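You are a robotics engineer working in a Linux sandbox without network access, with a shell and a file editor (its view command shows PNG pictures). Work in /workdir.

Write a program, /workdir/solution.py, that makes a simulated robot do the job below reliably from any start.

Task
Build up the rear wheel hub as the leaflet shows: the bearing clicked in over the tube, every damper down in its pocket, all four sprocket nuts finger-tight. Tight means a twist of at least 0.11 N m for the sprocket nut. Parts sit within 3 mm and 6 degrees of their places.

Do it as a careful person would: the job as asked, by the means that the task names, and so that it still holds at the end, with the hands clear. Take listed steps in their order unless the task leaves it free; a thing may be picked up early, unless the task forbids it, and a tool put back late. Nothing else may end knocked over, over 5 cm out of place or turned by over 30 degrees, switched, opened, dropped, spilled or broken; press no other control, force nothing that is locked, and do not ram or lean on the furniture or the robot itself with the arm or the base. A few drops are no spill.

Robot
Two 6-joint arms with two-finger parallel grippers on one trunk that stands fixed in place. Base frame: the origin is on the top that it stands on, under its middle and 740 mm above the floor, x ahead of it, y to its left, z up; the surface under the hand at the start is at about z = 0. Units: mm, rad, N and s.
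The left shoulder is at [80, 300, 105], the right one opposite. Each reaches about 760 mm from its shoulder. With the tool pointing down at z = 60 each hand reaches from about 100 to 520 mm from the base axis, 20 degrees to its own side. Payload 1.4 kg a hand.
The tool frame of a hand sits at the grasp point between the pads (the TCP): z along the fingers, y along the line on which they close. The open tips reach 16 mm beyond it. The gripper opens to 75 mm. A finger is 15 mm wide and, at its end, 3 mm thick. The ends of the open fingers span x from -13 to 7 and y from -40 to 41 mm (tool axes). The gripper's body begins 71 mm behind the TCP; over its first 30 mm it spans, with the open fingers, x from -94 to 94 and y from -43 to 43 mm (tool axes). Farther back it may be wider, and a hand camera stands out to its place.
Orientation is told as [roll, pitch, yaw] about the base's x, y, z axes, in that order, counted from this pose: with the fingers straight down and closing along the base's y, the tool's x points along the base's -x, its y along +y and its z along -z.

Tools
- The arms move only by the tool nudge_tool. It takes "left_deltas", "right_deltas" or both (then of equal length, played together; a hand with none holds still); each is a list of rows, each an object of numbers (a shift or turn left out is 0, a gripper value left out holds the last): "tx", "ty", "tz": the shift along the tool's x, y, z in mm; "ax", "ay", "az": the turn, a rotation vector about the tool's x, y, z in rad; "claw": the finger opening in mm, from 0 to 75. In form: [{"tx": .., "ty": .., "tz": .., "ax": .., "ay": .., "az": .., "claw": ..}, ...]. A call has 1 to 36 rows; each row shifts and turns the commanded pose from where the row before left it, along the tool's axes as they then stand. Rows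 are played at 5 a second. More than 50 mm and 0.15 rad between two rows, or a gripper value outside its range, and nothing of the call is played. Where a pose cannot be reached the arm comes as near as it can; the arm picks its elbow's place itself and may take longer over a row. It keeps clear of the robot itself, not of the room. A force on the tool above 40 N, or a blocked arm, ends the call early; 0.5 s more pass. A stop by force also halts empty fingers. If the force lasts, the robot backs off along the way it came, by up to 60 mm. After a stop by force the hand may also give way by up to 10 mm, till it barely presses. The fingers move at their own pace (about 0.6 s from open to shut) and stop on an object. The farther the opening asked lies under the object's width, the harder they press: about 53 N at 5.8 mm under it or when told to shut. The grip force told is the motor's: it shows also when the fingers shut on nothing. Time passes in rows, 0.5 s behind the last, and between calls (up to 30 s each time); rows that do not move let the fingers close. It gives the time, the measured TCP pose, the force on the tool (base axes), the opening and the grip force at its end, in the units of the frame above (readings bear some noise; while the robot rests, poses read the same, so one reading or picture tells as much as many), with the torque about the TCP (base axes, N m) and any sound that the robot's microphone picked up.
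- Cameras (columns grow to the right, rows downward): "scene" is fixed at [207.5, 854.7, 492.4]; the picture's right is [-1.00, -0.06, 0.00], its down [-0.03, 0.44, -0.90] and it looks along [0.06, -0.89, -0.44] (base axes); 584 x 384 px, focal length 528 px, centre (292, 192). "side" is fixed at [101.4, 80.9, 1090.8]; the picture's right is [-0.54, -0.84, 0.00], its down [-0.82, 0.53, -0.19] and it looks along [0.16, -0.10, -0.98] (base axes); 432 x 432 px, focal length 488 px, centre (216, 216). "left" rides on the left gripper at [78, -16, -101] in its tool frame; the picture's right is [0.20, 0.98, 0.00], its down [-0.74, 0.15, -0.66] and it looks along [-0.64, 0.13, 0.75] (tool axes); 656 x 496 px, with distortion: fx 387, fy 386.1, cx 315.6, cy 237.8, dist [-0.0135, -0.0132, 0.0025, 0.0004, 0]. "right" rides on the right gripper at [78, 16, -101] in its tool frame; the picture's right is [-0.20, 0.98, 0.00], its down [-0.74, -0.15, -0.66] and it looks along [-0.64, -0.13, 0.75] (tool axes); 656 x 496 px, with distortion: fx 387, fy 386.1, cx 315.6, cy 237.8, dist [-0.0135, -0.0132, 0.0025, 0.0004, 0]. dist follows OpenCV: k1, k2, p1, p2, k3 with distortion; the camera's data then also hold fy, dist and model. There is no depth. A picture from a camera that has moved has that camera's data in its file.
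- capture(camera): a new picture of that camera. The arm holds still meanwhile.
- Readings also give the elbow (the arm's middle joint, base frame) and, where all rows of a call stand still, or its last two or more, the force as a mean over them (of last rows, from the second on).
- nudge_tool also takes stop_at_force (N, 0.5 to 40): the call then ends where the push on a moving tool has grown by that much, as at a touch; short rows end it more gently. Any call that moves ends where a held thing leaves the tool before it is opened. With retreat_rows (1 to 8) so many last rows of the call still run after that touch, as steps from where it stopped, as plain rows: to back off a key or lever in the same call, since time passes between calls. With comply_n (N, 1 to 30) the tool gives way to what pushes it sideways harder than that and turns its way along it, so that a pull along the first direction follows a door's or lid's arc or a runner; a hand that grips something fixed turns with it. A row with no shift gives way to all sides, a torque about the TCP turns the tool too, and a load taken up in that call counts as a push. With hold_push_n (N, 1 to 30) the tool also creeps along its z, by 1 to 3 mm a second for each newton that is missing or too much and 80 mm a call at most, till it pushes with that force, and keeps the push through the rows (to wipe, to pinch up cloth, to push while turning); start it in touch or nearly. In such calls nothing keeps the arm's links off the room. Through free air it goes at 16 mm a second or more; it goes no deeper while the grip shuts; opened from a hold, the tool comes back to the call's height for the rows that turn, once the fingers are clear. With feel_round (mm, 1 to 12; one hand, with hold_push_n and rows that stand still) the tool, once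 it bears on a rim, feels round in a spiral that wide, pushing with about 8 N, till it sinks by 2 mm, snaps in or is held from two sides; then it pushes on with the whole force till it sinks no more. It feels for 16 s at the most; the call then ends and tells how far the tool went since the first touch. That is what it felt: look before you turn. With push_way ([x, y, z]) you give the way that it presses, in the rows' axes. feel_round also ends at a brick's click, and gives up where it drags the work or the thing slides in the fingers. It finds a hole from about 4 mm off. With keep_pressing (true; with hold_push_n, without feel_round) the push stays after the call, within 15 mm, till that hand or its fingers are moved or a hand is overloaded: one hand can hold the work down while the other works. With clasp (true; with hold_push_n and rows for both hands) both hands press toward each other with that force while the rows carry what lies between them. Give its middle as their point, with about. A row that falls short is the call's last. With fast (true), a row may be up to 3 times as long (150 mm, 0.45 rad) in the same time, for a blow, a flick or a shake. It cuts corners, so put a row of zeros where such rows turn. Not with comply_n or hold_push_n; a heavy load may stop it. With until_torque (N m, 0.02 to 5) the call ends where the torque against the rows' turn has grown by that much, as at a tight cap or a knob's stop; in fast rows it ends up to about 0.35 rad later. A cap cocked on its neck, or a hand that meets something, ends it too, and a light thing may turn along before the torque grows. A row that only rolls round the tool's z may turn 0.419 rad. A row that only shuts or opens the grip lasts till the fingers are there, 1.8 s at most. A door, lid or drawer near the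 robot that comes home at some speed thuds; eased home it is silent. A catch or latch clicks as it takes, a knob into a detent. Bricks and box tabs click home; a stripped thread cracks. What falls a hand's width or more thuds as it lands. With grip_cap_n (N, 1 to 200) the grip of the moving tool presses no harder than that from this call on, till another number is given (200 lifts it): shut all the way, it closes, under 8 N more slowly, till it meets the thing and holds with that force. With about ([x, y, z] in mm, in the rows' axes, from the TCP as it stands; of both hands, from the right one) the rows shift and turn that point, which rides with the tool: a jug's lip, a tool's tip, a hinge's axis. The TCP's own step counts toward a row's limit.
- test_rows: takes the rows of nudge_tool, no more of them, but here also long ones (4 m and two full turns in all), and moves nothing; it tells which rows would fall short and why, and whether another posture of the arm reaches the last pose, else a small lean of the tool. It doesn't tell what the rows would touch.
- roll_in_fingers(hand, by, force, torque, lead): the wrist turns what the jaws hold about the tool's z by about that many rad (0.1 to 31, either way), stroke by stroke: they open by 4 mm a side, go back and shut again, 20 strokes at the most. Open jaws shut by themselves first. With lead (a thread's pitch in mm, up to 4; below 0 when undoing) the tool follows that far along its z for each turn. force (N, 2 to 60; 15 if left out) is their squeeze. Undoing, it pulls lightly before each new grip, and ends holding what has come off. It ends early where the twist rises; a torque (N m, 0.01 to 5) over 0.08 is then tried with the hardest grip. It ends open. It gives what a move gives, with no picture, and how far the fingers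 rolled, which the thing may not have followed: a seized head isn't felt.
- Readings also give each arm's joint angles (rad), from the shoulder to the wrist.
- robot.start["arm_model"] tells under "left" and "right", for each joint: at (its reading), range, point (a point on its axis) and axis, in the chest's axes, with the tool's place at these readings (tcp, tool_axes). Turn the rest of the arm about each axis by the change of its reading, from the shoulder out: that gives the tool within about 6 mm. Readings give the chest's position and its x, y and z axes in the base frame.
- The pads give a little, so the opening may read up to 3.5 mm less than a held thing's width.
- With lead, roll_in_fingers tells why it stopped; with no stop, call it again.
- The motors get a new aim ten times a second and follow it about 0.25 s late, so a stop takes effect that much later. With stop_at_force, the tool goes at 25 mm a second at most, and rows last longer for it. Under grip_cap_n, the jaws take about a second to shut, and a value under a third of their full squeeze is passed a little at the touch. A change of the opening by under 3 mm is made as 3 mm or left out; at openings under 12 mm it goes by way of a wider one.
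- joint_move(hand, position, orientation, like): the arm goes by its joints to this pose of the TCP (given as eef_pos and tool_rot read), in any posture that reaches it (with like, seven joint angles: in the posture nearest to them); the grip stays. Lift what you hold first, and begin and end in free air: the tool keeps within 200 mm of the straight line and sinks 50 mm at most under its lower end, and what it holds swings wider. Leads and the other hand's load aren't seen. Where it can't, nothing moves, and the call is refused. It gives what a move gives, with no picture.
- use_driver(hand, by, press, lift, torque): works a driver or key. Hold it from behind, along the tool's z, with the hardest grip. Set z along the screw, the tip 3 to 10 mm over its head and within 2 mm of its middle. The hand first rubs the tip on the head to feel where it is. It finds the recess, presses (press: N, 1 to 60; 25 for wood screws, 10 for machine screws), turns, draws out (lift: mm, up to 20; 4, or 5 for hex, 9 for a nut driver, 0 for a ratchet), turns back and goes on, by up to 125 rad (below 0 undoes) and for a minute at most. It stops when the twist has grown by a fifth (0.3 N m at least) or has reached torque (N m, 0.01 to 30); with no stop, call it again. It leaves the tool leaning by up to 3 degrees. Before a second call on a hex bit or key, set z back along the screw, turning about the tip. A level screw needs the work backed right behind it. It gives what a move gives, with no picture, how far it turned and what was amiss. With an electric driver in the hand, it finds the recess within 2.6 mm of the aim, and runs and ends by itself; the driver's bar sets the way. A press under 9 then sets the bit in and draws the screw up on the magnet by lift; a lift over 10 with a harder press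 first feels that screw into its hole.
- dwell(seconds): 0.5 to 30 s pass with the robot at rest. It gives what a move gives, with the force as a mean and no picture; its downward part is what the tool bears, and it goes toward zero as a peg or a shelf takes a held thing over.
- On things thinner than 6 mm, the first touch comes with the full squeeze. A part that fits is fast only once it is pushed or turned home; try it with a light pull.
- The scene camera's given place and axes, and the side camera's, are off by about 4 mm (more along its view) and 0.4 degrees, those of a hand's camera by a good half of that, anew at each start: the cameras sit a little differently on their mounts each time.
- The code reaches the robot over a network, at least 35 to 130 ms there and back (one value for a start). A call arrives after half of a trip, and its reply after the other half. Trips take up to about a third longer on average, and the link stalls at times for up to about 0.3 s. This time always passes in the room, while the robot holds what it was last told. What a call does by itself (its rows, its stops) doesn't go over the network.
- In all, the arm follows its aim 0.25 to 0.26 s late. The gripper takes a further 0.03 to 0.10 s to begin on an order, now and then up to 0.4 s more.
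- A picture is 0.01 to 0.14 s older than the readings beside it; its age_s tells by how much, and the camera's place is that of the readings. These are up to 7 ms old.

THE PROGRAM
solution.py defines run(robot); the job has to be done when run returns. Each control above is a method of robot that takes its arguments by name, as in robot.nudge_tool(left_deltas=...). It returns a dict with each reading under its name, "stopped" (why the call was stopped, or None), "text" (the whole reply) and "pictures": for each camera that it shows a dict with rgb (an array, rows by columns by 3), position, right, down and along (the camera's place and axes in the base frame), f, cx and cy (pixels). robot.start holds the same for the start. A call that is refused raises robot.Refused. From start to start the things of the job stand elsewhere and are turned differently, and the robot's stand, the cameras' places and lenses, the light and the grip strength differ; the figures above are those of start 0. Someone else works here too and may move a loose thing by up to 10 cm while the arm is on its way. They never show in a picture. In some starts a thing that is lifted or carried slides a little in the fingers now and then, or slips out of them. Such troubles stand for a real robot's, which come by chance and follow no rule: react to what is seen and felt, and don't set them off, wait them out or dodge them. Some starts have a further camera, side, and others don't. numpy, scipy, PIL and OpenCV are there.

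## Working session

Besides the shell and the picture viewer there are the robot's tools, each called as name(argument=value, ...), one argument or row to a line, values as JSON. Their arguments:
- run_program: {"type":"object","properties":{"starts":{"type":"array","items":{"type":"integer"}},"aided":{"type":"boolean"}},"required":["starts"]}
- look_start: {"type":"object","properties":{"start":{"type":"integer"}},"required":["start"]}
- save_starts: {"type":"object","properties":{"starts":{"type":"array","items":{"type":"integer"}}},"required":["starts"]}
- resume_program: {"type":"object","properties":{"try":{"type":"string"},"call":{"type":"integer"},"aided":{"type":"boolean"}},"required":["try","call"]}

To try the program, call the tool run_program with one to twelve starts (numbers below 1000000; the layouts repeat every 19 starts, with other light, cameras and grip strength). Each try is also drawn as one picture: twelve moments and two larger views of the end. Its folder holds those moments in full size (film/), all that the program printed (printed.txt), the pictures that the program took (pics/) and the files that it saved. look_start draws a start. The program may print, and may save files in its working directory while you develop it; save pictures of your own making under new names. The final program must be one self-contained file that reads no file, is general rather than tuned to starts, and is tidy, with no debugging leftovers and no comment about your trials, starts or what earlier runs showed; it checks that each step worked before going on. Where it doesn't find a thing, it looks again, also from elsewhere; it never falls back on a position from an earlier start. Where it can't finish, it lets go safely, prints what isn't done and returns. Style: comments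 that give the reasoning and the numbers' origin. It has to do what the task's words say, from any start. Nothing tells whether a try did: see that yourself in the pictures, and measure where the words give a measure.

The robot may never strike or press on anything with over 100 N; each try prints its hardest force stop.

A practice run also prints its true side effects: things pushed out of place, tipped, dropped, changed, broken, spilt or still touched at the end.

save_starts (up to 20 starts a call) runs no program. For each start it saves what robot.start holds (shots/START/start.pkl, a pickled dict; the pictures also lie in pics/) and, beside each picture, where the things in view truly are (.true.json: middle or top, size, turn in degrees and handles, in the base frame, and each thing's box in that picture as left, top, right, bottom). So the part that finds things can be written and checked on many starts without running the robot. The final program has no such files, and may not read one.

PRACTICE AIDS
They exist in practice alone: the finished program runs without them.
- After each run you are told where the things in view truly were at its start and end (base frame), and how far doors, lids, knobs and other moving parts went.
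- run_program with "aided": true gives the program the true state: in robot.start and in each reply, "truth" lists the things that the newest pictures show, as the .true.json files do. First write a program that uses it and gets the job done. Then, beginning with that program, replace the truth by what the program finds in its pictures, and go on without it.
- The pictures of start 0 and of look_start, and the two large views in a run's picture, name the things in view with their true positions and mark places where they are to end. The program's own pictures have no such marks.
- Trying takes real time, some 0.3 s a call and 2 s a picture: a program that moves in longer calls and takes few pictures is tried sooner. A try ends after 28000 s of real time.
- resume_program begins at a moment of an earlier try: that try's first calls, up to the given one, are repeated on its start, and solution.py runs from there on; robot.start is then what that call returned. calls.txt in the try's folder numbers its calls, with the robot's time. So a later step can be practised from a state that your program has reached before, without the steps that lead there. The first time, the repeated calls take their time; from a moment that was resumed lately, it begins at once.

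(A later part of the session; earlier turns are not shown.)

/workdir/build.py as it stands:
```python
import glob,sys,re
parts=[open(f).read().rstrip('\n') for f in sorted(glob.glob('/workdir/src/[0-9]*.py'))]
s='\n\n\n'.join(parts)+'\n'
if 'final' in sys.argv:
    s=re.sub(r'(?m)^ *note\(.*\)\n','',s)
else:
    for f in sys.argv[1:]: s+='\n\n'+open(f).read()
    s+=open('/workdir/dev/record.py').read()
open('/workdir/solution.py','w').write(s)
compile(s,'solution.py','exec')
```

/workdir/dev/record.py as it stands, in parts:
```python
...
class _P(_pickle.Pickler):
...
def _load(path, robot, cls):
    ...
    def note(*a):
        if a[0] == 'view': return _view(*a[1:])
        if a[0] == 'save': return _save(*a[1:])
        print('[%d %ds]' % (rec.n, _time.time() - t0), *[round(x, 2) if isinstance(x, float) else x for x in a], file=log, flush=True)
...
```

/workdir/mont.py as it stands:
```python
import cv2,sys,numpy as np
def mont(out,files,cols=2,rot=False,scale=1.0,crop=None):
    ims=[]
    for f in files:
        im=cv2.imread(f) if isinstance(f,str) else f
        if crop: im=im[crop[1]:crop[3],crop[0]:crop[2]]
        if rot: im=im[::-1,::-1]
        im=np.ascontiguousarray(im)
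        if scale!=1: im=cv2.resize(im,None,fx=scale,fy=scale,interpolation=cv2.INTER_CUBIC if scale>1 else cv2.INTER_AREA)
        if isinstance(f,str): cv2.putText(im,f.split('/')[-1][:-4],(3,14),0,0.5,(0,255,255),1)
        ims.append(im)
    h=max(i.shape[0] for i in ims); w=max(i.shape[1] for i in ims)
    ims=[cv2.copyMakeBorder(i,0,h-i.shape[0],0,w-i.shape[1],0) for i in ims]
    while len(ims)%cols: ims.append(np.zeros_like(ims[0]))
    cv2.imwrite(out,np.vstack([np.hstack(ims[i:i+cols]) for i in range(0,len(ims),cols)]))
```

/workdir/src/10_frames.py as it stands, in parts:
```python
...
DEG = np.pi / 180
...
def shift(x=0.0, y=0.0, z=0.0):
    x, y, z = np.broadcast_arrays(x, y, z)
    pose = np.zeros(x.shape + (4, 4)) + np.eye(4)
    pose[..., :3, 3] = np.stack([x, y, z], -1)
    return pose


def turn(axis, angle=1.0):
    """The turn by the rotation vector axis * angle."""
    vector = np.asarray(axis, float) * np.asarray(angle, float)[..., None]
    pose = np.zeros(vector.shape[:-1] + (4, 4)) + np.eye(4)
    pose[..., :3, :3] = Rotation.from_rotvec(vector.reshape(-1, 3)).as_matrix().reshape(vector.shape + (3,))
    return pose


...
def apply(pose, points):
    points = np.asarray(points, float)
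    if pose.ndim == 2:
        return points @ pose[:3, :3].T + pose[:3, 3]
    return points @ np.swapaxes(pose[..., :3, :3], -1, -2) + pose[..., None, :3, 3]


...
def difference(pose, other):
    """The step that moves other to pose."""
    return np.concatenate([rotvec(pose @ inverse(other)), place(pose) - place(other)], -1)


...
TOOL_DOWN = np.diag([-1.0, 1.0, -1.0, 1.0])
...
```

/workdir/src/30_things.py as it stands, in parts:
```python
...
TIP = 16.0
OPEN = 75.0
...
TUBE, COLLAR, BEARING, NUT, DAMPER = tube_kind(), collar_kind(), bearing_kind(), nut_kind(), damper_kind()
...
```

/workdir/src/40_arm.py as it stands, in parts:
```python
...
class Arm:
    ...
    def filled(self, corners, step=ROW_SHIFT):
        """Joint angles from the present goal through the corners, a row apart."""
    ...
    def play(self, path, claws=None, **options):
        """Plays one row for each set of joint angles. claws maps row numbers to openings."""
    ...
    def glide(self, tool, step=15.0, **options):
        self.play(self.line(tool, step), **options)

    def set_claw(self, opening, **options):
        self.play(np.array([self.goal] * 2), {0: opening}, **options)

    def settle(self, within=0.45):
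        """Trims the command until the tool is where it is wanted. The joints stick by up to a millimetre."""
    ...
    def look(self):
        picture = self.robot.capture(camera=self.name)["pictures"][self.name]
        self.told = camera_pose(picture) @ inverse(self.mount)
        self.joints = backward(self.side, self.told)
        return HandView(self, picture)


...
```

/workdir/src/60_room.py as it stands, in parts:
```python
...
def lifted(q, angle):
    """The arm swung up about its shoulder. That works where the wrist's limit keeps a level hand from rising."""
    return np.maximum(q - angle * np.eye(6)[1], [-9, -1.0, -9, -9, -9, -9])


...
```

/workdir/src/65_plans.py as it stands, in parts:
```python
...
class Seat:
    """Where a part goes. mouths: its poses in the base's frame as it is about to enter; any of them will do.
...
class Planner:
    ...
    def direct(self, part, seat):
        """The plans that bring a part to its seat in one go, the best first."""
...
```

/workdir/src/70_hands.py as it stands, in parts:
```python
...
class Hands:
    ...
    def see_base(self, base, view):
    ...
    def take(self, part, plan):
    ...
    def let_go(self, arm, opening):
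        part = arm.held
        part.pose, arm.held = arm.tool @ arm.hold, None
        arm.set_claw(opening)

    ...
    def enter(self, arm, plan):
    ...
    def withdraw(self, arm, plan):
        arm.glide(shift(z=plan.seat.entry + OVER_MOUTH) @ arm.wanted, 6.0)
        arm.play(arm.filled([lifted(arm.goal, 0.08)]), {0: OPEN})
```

resume_program(
  try="008_start2",
  call=32,
)

```text
start 2: the program ran to its end; ended at 123 s after 74 calls; force stops 0; side effects: none; picture: runs/010_start2/film.png
truly, at the start (base frame, mm): long distance tube middle [158.0, 65.0, 22.0], turned -9.0 degrees; black rubber damper middle [431.0, -15.0, 22.0], turned 162.0 degrees; black rubber damper middle [448.0, -117.0, 22.0], turned -152.0 degrees; black rubber damper middle [445.0, -228.0, 22.0], turned 149.0 degrees; black rubber damper middle [307.0, -295.0, 22.0], turned -122.0 degrees; sprocket carrier middle [280.0, 220.0, 33.0], turned -90.0 degrees; gold sprocket middle [392.0, 332.0, 29.0], turned -90.0 degrees; short black axle collar middle [223.0, -241.0, 24.0], turned -22.0 degrees; orange wheel bearing middle [127.0, -122.0, 6.0], turned -49.0 degrees; sprocket nut middle [323.0, -109.0, 19.0], turned 165.0 degrees; sprocket nut middle [422.0, 146.0, 19.0], turned 130.0 degrees; sprocket nut middle [119.0, -3.0, 7.0], turned -15.0 degrees; sprocket nut middle [299.0, -231.0, 19.0], turned 25.0 degrees; rear wheel hub middle [315.0, 60.0, 49.0], turned -90.0 degrees; hub parts board middle [350.0, 60.0, 13.0], turned -90.0 degrees; hub leaflet middle [628.0, 82.0, 133.0], turned -90.0 degrees
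truly, at the end (base frame, mm): long distance tube middle [315.0, 60.0, 48.0], turned -74.0 degrees; black rubber damper middle [431.0, -15.0, 22.0], turned 162.0 degrees; black rubber damper middle [448.0, -117.0, 22.0], turned -152.0 degrees; black rubber damper middle [445.0, -228.0, 22.0], turned 149.0 degrees; black rubber damper middle [307.0, -295.0, 22.0], turned -122.0 degrees; sprocket carrier middle [280.0, 220.0, 33.0], turned -90.0 degrees; gold sprocket middle [392.0, 332.0, 29.0], turned -90.0 degrees; short black axle collar middle [223.0, -241.0, 24.0], turned -22.0 degrees; orange wheel bearing middle [315.0, 60.0, 81.0], turned 178.0 degrees; sprocket nut middle [323.0, -109.0, 19.0], turned 165.0 degrees; sprocket nut middle [422.0, 146.0, 19.0], turned 130.0 degrees; sprocket nut middle [119.0, -3.0, 7.0], turned -15.0 degrees; sprocket nut middle [299.0, -231.0, 19.0], turned 25.0 degrees; rear wheel hub middle [315.0, 60.0, 49.0], turned -90.0 degrees; hub parts board middle [350.0, 60.0, 13.0], turned -90.0 degrees; hub leaflet middle [628.0, 82.0, 133.0], turned -90.0 degrees
```

```bash
cd /workdir && d=$(ls -d runs/0*_start* | grep -v pkl | tail -1); cut -c1-260 $d/log.txt; ls $d
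```

```text
[32 0s] PLAN tube left 0.0 1.91
[35 5s]   see tube 90 0.73 True [ 0.    0.   -0.    0.85 -1.29 -0.62] z -0.82
[39 10s]   took tube 17.4 60.0 [ 0.    0.   -0.01 -0.63 -0.11  0.37] [ 0.   0.  -0.  -0.   0.1  0.2]
[40 13s]   lifted 17.4 [ 0.    0.   -0.01  0.15 -1.45 -1.54]
[40 13s] checkpoint tube_taken
[43 20s]   held tube 0.59 35 [58.86  0.62] [-0.03  0.05 -0.   -0.87  0.68  0.04]
[43 20s]   base hub 0.88 167 [-0.01  0.07  0.02  0.41  0.76  0.79]
[48 27s]   held tube 0.62 36 [55.04  0.61] [-0.01  0.17 -0.    0.03  0.13  0.  ]
[48 27s]   base hub 0.84 164 [-0.03  0.08 -0.01 -0.13  0.37  0.92]
[51 30s]    down 0.5 [0.06 0.3  0.81] [2.5, -3.5, -0.2]
[52 31s]    down -1.0 [-0.13  0.51  0.51] [2.8, -2.7, 0.8]
[53 32s]    down -2.5 [-0.13  0.83  0.51] [0.7, -1.2, 1.2]
[54 33s]    down -4.0 [0.36 0.64 1.71] [-0.3, 0.4, 0.1]
[55 35s]    down -5.5 [-0.13  0.64  2.22] [2.9, -4.2, 2.8]
[56 38s]    down -9.5 [-0.43  0.86  5.15] [1.4, -3.4, 11.7]
[59 43s]   held tube 0.6 36 [43.73  0.56] [-0.06 -0.22  0.   -0.14  0.02  0.09]
[59 43s]   base hub 0.79 155 [ 0.02  0.09 -0.22 -1.24 -1.36  0.44]
[64 48s]    down 0.5 [-0.1  -0.05 -0.3 ] [1.6, -2.1, 2.0]
[65 49s]    down -1.0 [ 0.29 -0.95 -0.11] [0.2, 0.1, 1.6]
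[66 51s]    down -2.5 [ 0.5  -0.53 -0.51] [0.0, 0.1, -0.3]
[67 52s]    down -4.0 [ 0.3  -0.49 -1.32] [1.9, -2.4, -0.3]
[68 54s]    down -5.5 [ 0.01 -0.58 -1.12] [1.6, -2.4, 0.0]
[69 58s]    down -9.5 [ 0.91 -0.46  0.65] [-0.7, -0.6, 0.2]
[70 61s]    down -13.5 [-0.18 -1.01 -0.71] [2.9, -3.2, 0.9]
[71 64s]    down -14.01 [ 0.12 -0.91 -0.6 ] [0.9, -1.6, 1.4]
[75 70s]   base hub 0.85 186 [-0.06  0.08  0.21  1.34  0.71  0.98]
[75 71s] checkpoint tube_in
[75 71s] PLAN bearing left 0.0 4.21
[78 77s]   see bearing 136 0.63 True [-0.   -0.   -0.   -0.52  0.78  0.27] z 0.42
[83 83s]   took bearing 35.9 60.2 [-0.   -0.    0.   -0.67 -0.9  -0.95] [-0.   -0.   -0.   -0.49 -0.2  -0.11]
[84 85s]   lifted 35.9 [ 0.   -0.    0.    0.64 -0.56 -2.81]
[84 86s] checkpoint bearing_taken
[87 94s]   held bearing 0.55 70 [161.11   0.62] [ 0.    1.18  0.    0.28  0.29 -0.88]
[87 94s]   base hub 0.84 158 [-0.08  0.09  0.05  0.03  0.43  0.65]
[93 102s]   held bearing 0.66 83 [227.75   0.72] [ 0.09 -0.01 -0.    0.18  0.01 -0.35]
[93 102s]   base hub 0.74 126 [-0.09  0.07 -0.05 -0.33 -0.38  0.93]
[99 109s]    down 0.5 [0.21 0.47 0.23] [-0.4, 0.4, -1.1]
[100 110s]    down -1.0 [0.11 0.49 0.63] [1.4, -1.5, 0.4]
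[101 111s]    down -2.5 [-0.48  1.01  0.54] [1.6, -2.2, 0.6]
[102 112s]    down -3.51 [-0.38  0.11  0.65] [1.7, -1.3, 1.3]
[106 118s]   base hub 0.81 150 [-0.1   0.03 -0.06 -0.04 -0.47  1.05]
[106 119s] checkpoint bearing_in
[106 119s] end
bearing_in.ck
bearing_taken.ck
calls.pkl
calls.txt
film
film.png
log.txt
o0043.jpg
o0048.jpg
o0059.jpg
o0075.jpg
o0087.jpg
o0093.jpg
o0106.jpg
pics
printed.txt
solution.py
tube_in.ck
tube_taken.ck
```

```bash
cd /workdir && cat > ov.py <<'E'
import sys,glob
from mont import mont
d=sys.argv[1]; d=glob.glob(f'/workdir/runs/{d}*')[0]; fs=[f'{d}/o{int(n):04d}.jpg' for n in sys.argv[2:]]
mont('/workdir/v/a.png',fs,cols=2 if len(fs)<5 else 3,crop=(330,150,1030,780),scale=1.0 if len(fs)<5 else 0.75)
E
python3 ov.py 010 43 48 75 87 93 106
```

```text
(no output)
```

View /workdir/v/a.png

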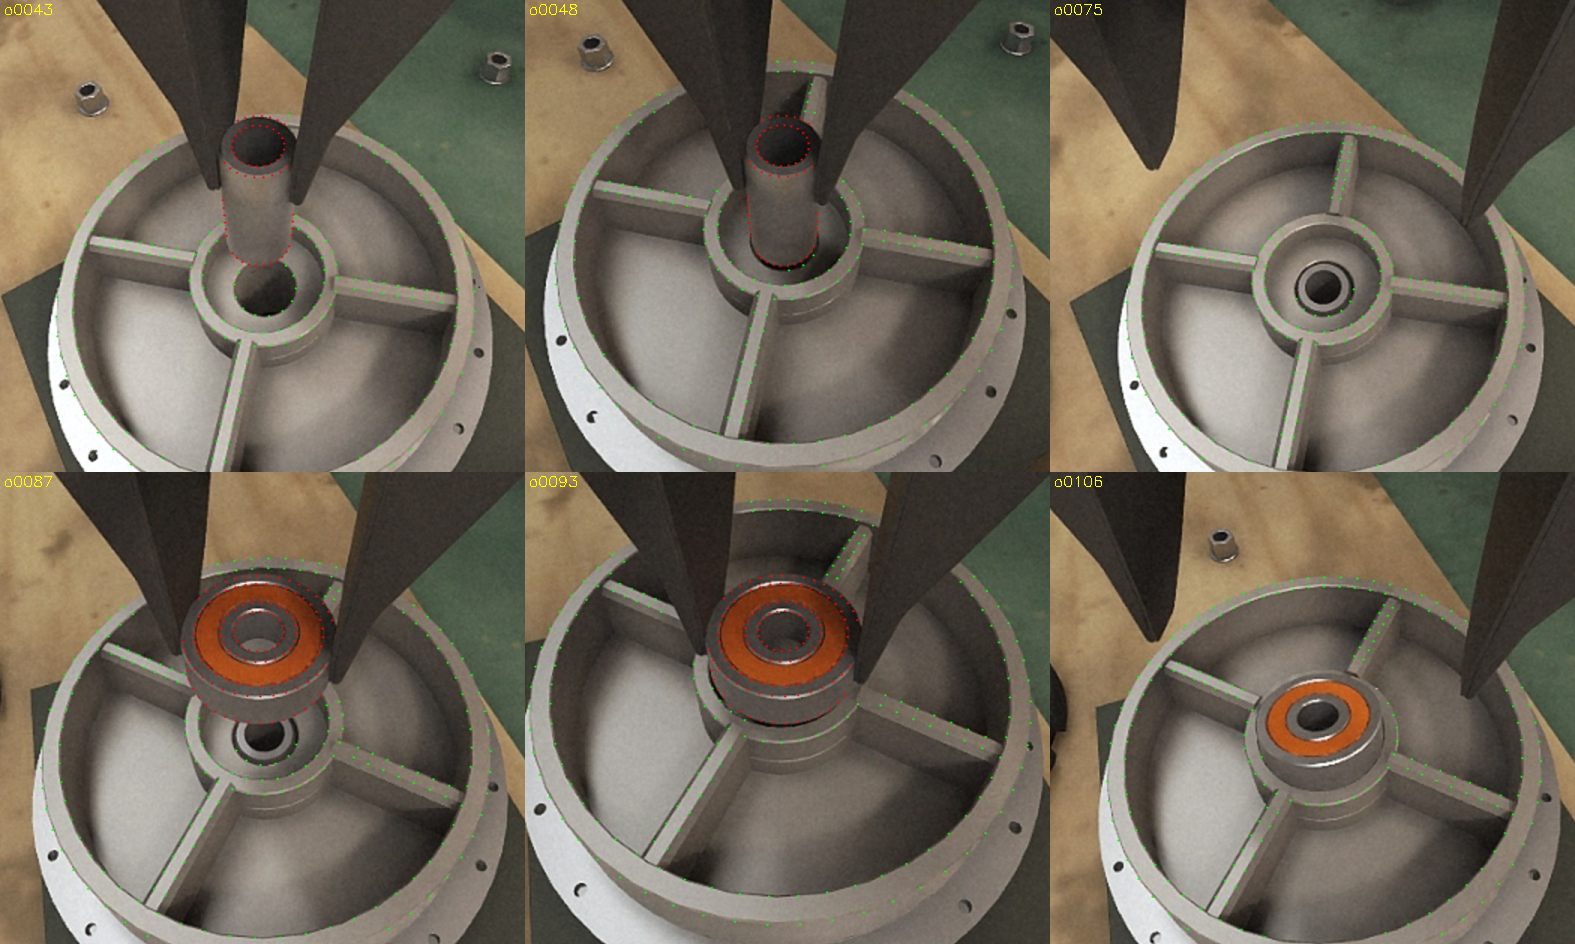

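```bash
cd /workdir && sed -n '115,202p' runs/006_start3/log.txt | grep -v -E 'left_|chest|elbow|joint|gripper|tool_rot|torque' | cut -c1-300; python3 - <<'E'
import cv2
im=cv2.imread('runs/010_start2/o0075.jpg')[150+200:150+380,330+270:330+460]; im2=cv2.imread('runs/010_start2/o0043.jpg')[150+290:150+470,330+260:330+450]
cv2.imwrite('v/a.png',cv2.resize(cv2.hconcat([im,im2]),None,fx=3.5,fy=3.5,interpolation=cv2.INTER_CUBIC))
E
```

```text
stopped in row 2 (right hand): the force on the tool changed by as much as was asked; the commanded pose now lies on the row's line, as far along as the tool got
time_s: 87.5
right_eef_pos: [379.1, -422.2, 15.2]
right_contact_force: [3.2, -1.5, 11.9]
right_mean force: [3.38, -1.43, 10.77]
time_s: 89.1
right_eef_pos: [379.1, -422.2, 15.2]
right_contact_force: [2.9, -0.9, 10.7]
right_mean force: [3.37, -1.73, 11.46]
time_s: 105.9
right_eef_pos: [379.5, -422.0, 15.3]
right_contact_force: [2.8, -2.0, 10.5]
right_mean force: [0.82, 0.05, 9.81]
the right tool went since the first touch: [0.1, 0.1, 0.0]
time_s: 106.7
right_eef_pos: [381.6, -420.0, 29.5]
right_contact_force: [-1.6, 0.2, -2.1]
```

```bash
cd /workdir && cat > dev/e2.py <<'E'
def rnd(z): return shift(z=z) @ turn(Z, np.arange(24) * 15 * DEG)
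def four(z): return shift(z=z) @ turn(Z, np.arange(4) * 90 * DEG)
def run(robot):
    H = _load('/workdir/runs/010_start2/bearing_in.ck', robot, Hands)
    of = lambda k: [t for t in H.room.things if t.kind is k and t not in H.assembly]
    b = H.assembly[-1]; arm = H.arms[1]
    tool = b.pose @ TOOL_DOWN; tool[:3, 3] = apply(H.hub.pose, [0, 0, 73 + TIP]); 
    arm.set_claw(22); arm.glide(shift(z=3) @ tool); arm.settle()
    for d in np.arange(0, 24, 2.0):
        arm.glide(shift(z=-d) @ tool)
        note('press', d, difference(arm.tool, tool) * [57, 57, 57, 1, 1, 1], arm.reply['left_contact_force'])
        if d in (8, 22): note('view', arm.look(), H.hub)
        if arm.reply['left_contact_force'][2] > 28: break
    arm.glide(shift(z=10) @ tool, 6); arm.play(arm.filled([lifted(arm.goal, 0.08)]), {0: OPEN})
    v = arm.look(); H.see_base(H.hub, v); b.pose = H.hub.pose @ shift(z=56)
    def put(part, seat):
        plan = H.planner.direct(part, seat)[0]; arm = plan.arm
        note('PLAN', part.kind.name, arm.name, plan.grip.lean / DEG, plan.grip.width, plan.cost)
        H.take(part, plan); note('save', H, part.kind.name + '_taken'); H.enter(arm, plan); H.let_go(arm, plan.grip.width + 5); H.withdraw(arm, plan)
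        H.assembly.append(part); v = arm.look(); H.see_base(seat.base, v); note('save', H, part.kind.name + '_in')
    put(of(DAMPER)[0], Seat(H.hub, four(70), 8, 22))
E
python3 build.py dev/e2.py; cat > last.sh <<'E'
d=$(ls -d /workdir/runs/0*_start* | grep -v pkl | tail -1); echo $d; cut -c1-${1:-230} $d/log.txt
E
chmod +x last.sh
```

```text
(no output)
```

resume_program(
  try="010_start2",
  call=106,
)

```text
start 2: the program ran to its end; ended at 168 s after 46 calls; force stops 0; side effects: none; picture: runs/011_start2/film.png
truly, at the start (base frame, mm): long distance tube middle [158.0, 65.0, 22.0], turned -9.0 degrees; black rubber damper middle [431.0, -15.0, 22.0], turned 162.0 degrees; black rubber damper middle [448.0, -117.0, 22.0], turned -152.0 degrees; black rubber damper middle [445.0, -228.0, 22.0], turned 149.0 degrees; black rubber damper middle [307.0, -295.0, 22.0], turned -122.0 degrees; sprocket carrier middle [280.0, 220.0, 33.0], turned -90.0 degrees; gold sprocket middle [392.0, 332.0, 29.0], turned -90.0 degrees; short black axle collar middle [223.0, -241.0, 24.0], turned -22.0 degrees; orange wheel bearing middle [127.0, -122.0, 6.0], turned -49.0 degrees; sprocket nut middle [323.0, -109.0, 19.0], turned 165.0 degrees; sprocket nut middle [422.0, 146.0, 19.0], turned 130.0 degrees; sprocket nut middle [119.0, -3.0, 7.0], turned -15.0 degrees; sprocket nut middle [299.0, -231.0, 19.0], turned 25.0 degrees; rear wheel hub middle [315.0, 60.0, 49.0], turned -90.0 degrees; hub parts board middle [350.0, 60.0, 13.0], turned -90.0 degrees; hub leaflet middle [628.0, 82.0, 133.0], turned -90.0 degrees
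truly, at the end (base frame, mm): long distance tube middle [315.0, 60.0, 48.0], turned -74.0 degrees; black rubber damper middle [431.0, -15.0, 22.0], turned 162.0 degrees; black rubber damper middle [448.0, -117.0, 22.0], turned -152.0 degrees; black rubber damper middle [445.0, -228.0, 22.0], turned 149.0 degrees; black rubber damper middle [314.0, 21.0, 72.0], turned -90.0 degrees; sprocket carrier middle [280.0, 220.0, 33.0], turned -90.0 degrees; gold sprocket middle [392.0, 332.0, 29.0], turned -90.0 degrees; short black axle collar middle [223.0, -241.0, 24.0], turned -22.0 degrees; orange wheel bearing middle [315.0, 60.0, 81.0], turned 177.0 degrees; sprocket nut middle [323.0, -109.0, 19.0], turned 165.0 degrees; sprocket nut middle [422.0, 146.0, 19.0], turned 130.0 degrees; sprocket nut middle [119.0, -3.0, 7.0], turned -15.0 degrees; sprocket nut middle [299.0, -231.0, 19.0], turned 25.0 degrees; rear wheel hub middle [315.0, 60.0, 49.0], turned -90.0 degrees; hub parts board middle [350.0, 60.0, 13.0], turned -90.0 degrees; hub leaflet middle [628.0, 82.0, 133.0], turned -90.0 degrees
```

```bash
cd /workdir && ./last.sh
```

```text
/workdir/runs/011_start2
[109 7s] press 0.0 [ 0.18 -0.31  0.07  0.15 -0.04  2.75] [-1.5, 2.1, 5.1]
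[110 10s] press 2.0 [ 0.21 -0.38  0.07  0.94  0.97  2.38] [1.8, -3.0, 10.1]
[111 12s] press 4.0 [ 0.14 -0.61  0.08  0.93  1.28  2.02] [0.7, -3.2, 13.2]
[112 16s] press 6.0 [ 0.02 -0.94  0.1   0.52  1.18  1.57] [-0.4, -4.3, 18.2]
[113 18s] press 8.0 [ 0.02 -0.94  0.1   0.62  1.39  1.17] [-1.0, -4.1, 20.7]
[115 23s] press 10.0 [-0.06 -1.09 -0.01  0.41  2.11  0.31] [-2.4, -5.7, 21.8]
[116 27s] press 12.0 [ 0.04 -1.15 -0.01 -0.37  2.51 -0.86] [-3.2, -4.9, 25.7]
[117 30s] press 14.0 [-0.02 -1.25 -0.01 -0.48  2.61 -1.25] [-2.2, -4.9, 27.6]
[118 33s] press 16.0 [ 0.06 -1.1  -0.01 -0.47  3.03 -3.16] [-3.6, -5.2, 28.1]
[121 40s]   base hub 0.81 157 [-0.12  0.06  0.05  0.31  0.33  1.17]
[121 40s] PLAN damper right -8.0 31.7 3.2
[126 48s]   see damper 206 0.7 True [ 0.    0.   -0.   -0.33  1.93  0.42] z 13.51
[130 56s]   took damper 28.9 59.4 [ 0.    0.01  0.   -0.15 -0.15 -0.52] [ 0.   -0.    0.   -0.2   0.59  0.2 ]
[131 61s]   lifted 28.9 [ 0.    0.01  0.    0.18 -0.69 -2.24]
[131 61s] checkpoint damper_taken
[134 68s]   held damper 0.59 89 [253.45   0.76] [-1.18 -0.43 -0.51 -0.82 -0.09  0.87]
[134 68s]   base hub 0.8 99 [-0.04  0.02 -0.23 -0.26  0.47 -0.03]
[137 73s]   held damper 0.55 84 [191.23   0.67] [-0.1  -0.05  0.17 -0.15 -0.03  0.02]
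[137 73s]   base hub 0.76 108 [-0.09 -0.    0.21 -0.85  0.87 -0.03]
[143 80s]    down 0.5 [-0.16 -0.27 -0.43] [2.4, 2.2, 0.4]
[144 81s]    down -1.0 [-0.16  0.01 -0.43] [0.4, 0.3, 1.3]
[145 82s]    down -2.5 [-0.66 -0.5   0.26] [2.6, 2.9, 0.9]
[146 83s]    down -4.0 [-0.26 -0.13 -0.03] [4.8, 6.7, 2.4]
[147 85s]    down -5.5 [ 0.43 -0.13  0.48] [1.8, 2.7, 0.9]
[148 87s]    down -8.01 [ 0.44 -0.58 -0.42] [2.2, 3.6, 1.2]
[152 94s]   base hub 0.75 104 [-0.01 -0.08 -0.13  1.39 -0.48  0.13]
[152 95s] checkpoint damper_in
[152 95s] end
```

```bash
cd /workdir && ls runs/011_start2/*.jpg; python3 ov.py 011 114 121 137 152; grep -i -E 'click|sound' -r runs/011_start2/*.txt | head
```

```text
runs/011_start2/o0114.jpg
runs/011_start2/o0121.jpg
runs/011_start2/o0134.jpg
runs/011_start2/o0137.jpg
runs/011_start2/o0152.jpg
```

View /workdir/v/a.png

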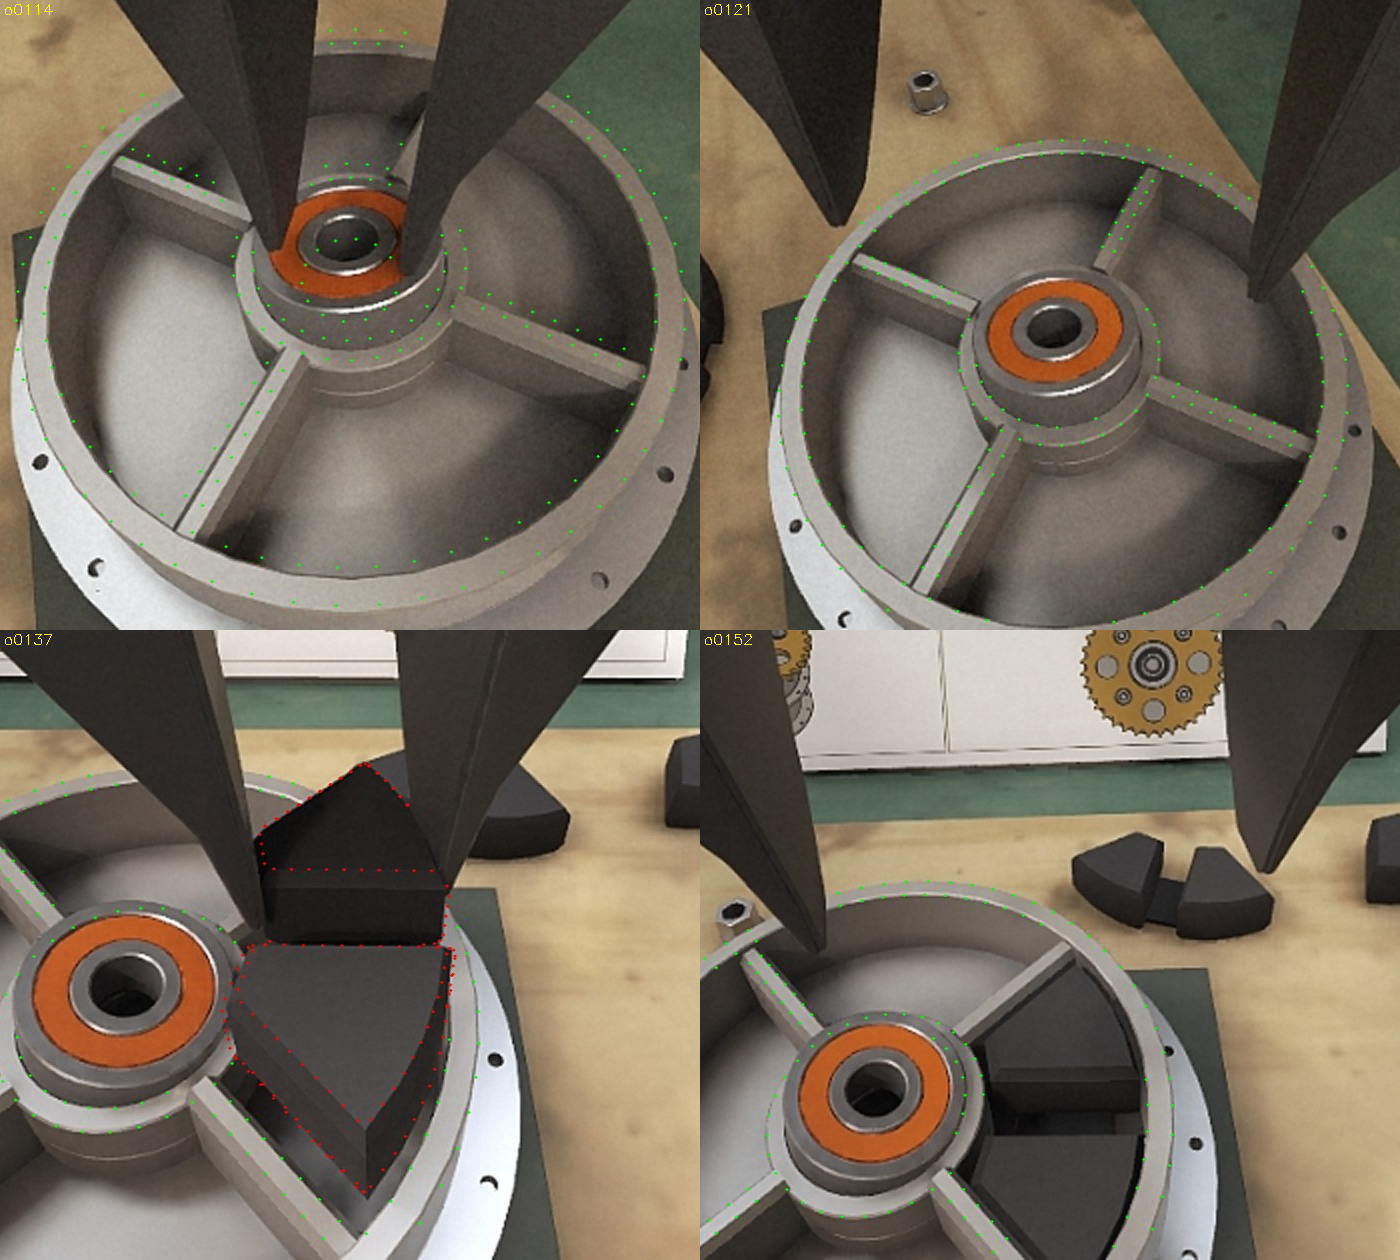

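```bash
cd /workdir && cat > dev/e2.py <<'E'
def rnd(z): return shift(z=z) @ turn(Z, np.arange(24) * 15 * DEG)
def four(z): return shift(z=z) @ turn(Z, np.arange(4) * 90 * DEG)
def run(robot):
    H = _load('/workdir/runs/010_start2/bearing_in.ck', robot, Hands)
    of = lambda k: [t for t in H.room.things if t.kind is k and t not in H.assembly]
    b = H.assembly[-1]; arm = H.arms[1]
    tool = b.pose @ TOOL_DOWN; tool[:3, 3] = apply(H.hub.pose, [0, 0, 73 + TIP]); 
    arm.set_claw(22); arm.glide(shift(z=3) @ tool); arm.settle()
    for d in [4, 8, 12, 14, 16, 18, 20, 22, 24, 26, 28]:
        try: arm.glide(shift(z=-d) @ tool, 2)
        except Blocked: break
        note('press', d, difference(arm.tool, tool) * [57, 57, 57, 1, 1, 1], arm.reply['left_contact_force'])
        if d in (16, 20): note('view', arm.look(), H.hub)
        if arm.reply['left_contact_force'][2] > 36: break
    arm.glide(shift(z=10) @ tool, 6); arm.play(arm.filled([lifted(arm.goal, 0.08)]), {0: OPEN})
    v = arm.look(); H.see_base(H.hub, v); b.pose = H.hub.pose @ shift(z=56); note('save', H, 'pressed')
E
python3 build.py dev/e2.py
```

```text
(no output)
```

resume_program(
  try="010_start2",
  call=106,
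)

```text
start 2: the program ran to its end; ended at 139 s after 16 calls; force stops 1, the hardest at 41 N; side effects: none; picture: runs/012_start2/film.png
truly, at the start (base frame, mm): long distance tube middle [158.0, 65.0, 22.0], turned -9.0 degrees; black rubber damper middle [431.0, -15.0, 22.0], turned 162.0 degrees; black rubber damper middle [448.0, -117.0, 22.0], turned -152.0 degrees; black rubber damper middle [445.0, -228.0, 22.0], turned 149.0 degrees; black rubber damper middle [307.0, -295.0, 22.0], turned -122.0 degrees; sprocket carrier middle [280.0, 220.0, 33.0], turned -90.0 degrees; gold sprocket middle [392.0, 332.0, 29.0], turned -90.0 degrees; short black axle collar middle [223.0, -241.0, 24.0], turned -22.0 degrees; orange wheel bearing middle [127.0, -122.0, 6.0], turned -49.0 degrees; sprocket nut middle [323.0, -109.0, 19.0], turned 165.0 degrees; sprocket nut middle [422.0, 146.0, 19.0], turned 130.0 degrees; sprocket nut middle [119.0, -3.0, 7.0], turned -15.0 degrees; sprocket nut middle [299.0, -231.0, 19.0], turned 25.0 degrees; rear wheel hub middle [315.0, 60.0, 49.0], turned -90.0 degrees; hub parts board middle [350.0, 60.0, 13.0], turned -90.0 degrees; hub leaflet middle [628.0, 82.0, 133.0], turned -90.0 degrees
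truly, at the end (base frame, mm): long distance tube middle [315.0, 60.0, 48.0], turned -74.0 degrees; black rubber damper middle [431.0, -15.0, 22.0], turned 162.0 degrees; black rubber damper middle [448.0, -117.0, 22.0], turned -152.0 degrees; black rubber damper middle [445.0, -228.0, 22.0], turned 149.0 degrees; black rubber damper middle [307.0, -295.0, 22.0], turned -122.0 degrees; sprocket carrier middle [280.0, 220.0, 33.0], turned -90.0 degrees; gold sprocket middle [392.0, 332.0, 29.0], turned -90.0 degrees; short black axle collar middle [223.0, -241.0, 24.0], turned -22.0 degrees; orange wheel bearing middle [315.0, 60.0, 80.0], turned 177.0 degrees; sprocket nut middle [323.0, -109.0, 19.0], turned 165.0 degrees; sprocket nut middle [422.0, 146.0, 19.0], turned 130.0 degrees; sprocket nut middle [119.0, -3.0, 7.0], turned -15.0 degrees; sprocket nut middle [299.0, -231.0, 19.0], turned 25.0 degrees; rear wheel hub middle [315.0, 60.0, 49.0], turned -90.0 degrees; hub parts board middle [350.0, 60.0, 13.0], turned -90.0 degrees; hub leaflet middle [628.0, 82.0, 133.0], turned -90.0 degrees
```

```bash
cd /workdir && ./last.sh
```

```text
/workdir/runs/012_start2
[109 7s] press 4 [ 0.13 -0.74  0.08  0.53  1.07  2.04] [0.7, -4.6, 13.8]
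[110 11s] press 8 [ 0.06 -1.1   0.04  0.42  1.27  1.2 ] [-0.2, -4.0, 20.4]
[111 15s] press 12 [ 0.06 -1.1   0.04 -0.67  2.71 -0.96] [-2.3, -4.5, 24.8]
[112 19s] press 14 [ 0.   -1.2   0.05 -0.57  2.72 -1.35] [-3.1, -4.4, 26.8]
[113 23s] press 16 [ 0.   -1.2   0.05 -0.77  3.03 -2.65] [-2.7, -4.1, 27.5]
[115 28s] press 18 [-0.05 -1.31 -0.   -0.77  2.84 -4.03] [-3.3, -3.9, 27.0]
[116 32s] press 20 [ 0.18 -1.24 -0.01 -1.06  3.24 -5.22] [-2.7, -5.7, 30.4]
[118 36s] press 22 [ 0.22 -1.4   0.05 -1.16  3.33 -5.59] [-4.0, -5.5, 34.2]
[119 41s]     > nudge_tool stops so far: 1, the hardest at 41 N / stopped in row 2 (left hand): the force on the tool passed its limit at 41 N (the readings are from after the stop); the commanded pose is now the measured one
[120 44s]     > nudge_tool stops so far: 1, the hardest at 41 N
[121 46s]     > nudge_tool stops so far: 1, the hardest at 41 N
[122 47s]   base hub 0.8 157 [-0.11  0.09  0.04  0.2   0.55  0.56]
[122 48s] checkpoint pressed
[122 48s] end
```

```bash
cd /workdir; ls; wc -l src/*.py dev/*.py; cat build.py; cat last.sh; cat ov.py
```

```text
ba1.py
ba2.py
ba3.py
base0.py
base1.py
build.py
dev
ef.py
em.py
em2.py
exp_cal.py
fg.py
fg2.py
fg3.py
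last.sh
lib.py
mont.py
ov.py
pics
runs
sh1.py
sh2.py
shots
solution.py
src
start0
sv.py
t1.py
t2.py
t3.py
t4.py
t5.py
t6.py
tr.py
v
  130 src/10_frames.py
  257 src/20_vision.py
  172 src/30_things.py
  215 src/40_arm.py
  164 src/50_landmarks.py
  197 src/55_parts.py
   67 src/60_room.py
  159 src/65_plans.py
  182 src/70_hands.py
   14 dev/collect.py
   12 dev/e1.py
   16 dev/e2.py
   70 dev/record.py
 1655 total
import glob,sys,re
parts=[open(f).read().rstrip('\n') for f in sorted(glob.glob('/workdir/src/[0-9]*.py'))]
s='\n\n\n'.join(parts)+'\n'
if 'final' in sys.argv:
    s=re.sub(r'(?m)^ *note\(.*\)\n','',s)
else:
    for f in sys.argv[1:]: s+='\n\n'+open(f).read()
    s+=open('/workdir/dev/record.py').read()
open('/workdir/solution.py','w').write(s)
compile(s,'solution.py','exec')
d=$(ls -d /workdir/runs/0*_start* | grep -v pkl | tail -1); echo $d; cut -c1-${1:-230} $d/log.txt
import sys,glob
from mont import mont
d=sys.argv[1]; d=glob.glob(f'/workdir/runs/{d}*')[0]; fs=[f'{d}/o{int(n):04d}.jpg' for n in sys.argv[2:]]
mont('/workdir/v/a.png',fs,cols=2 if len(fs)<5 else 3,crop=(330,150,1030,780),scale=1.0 if len(fs)<5 else 0.75)
```

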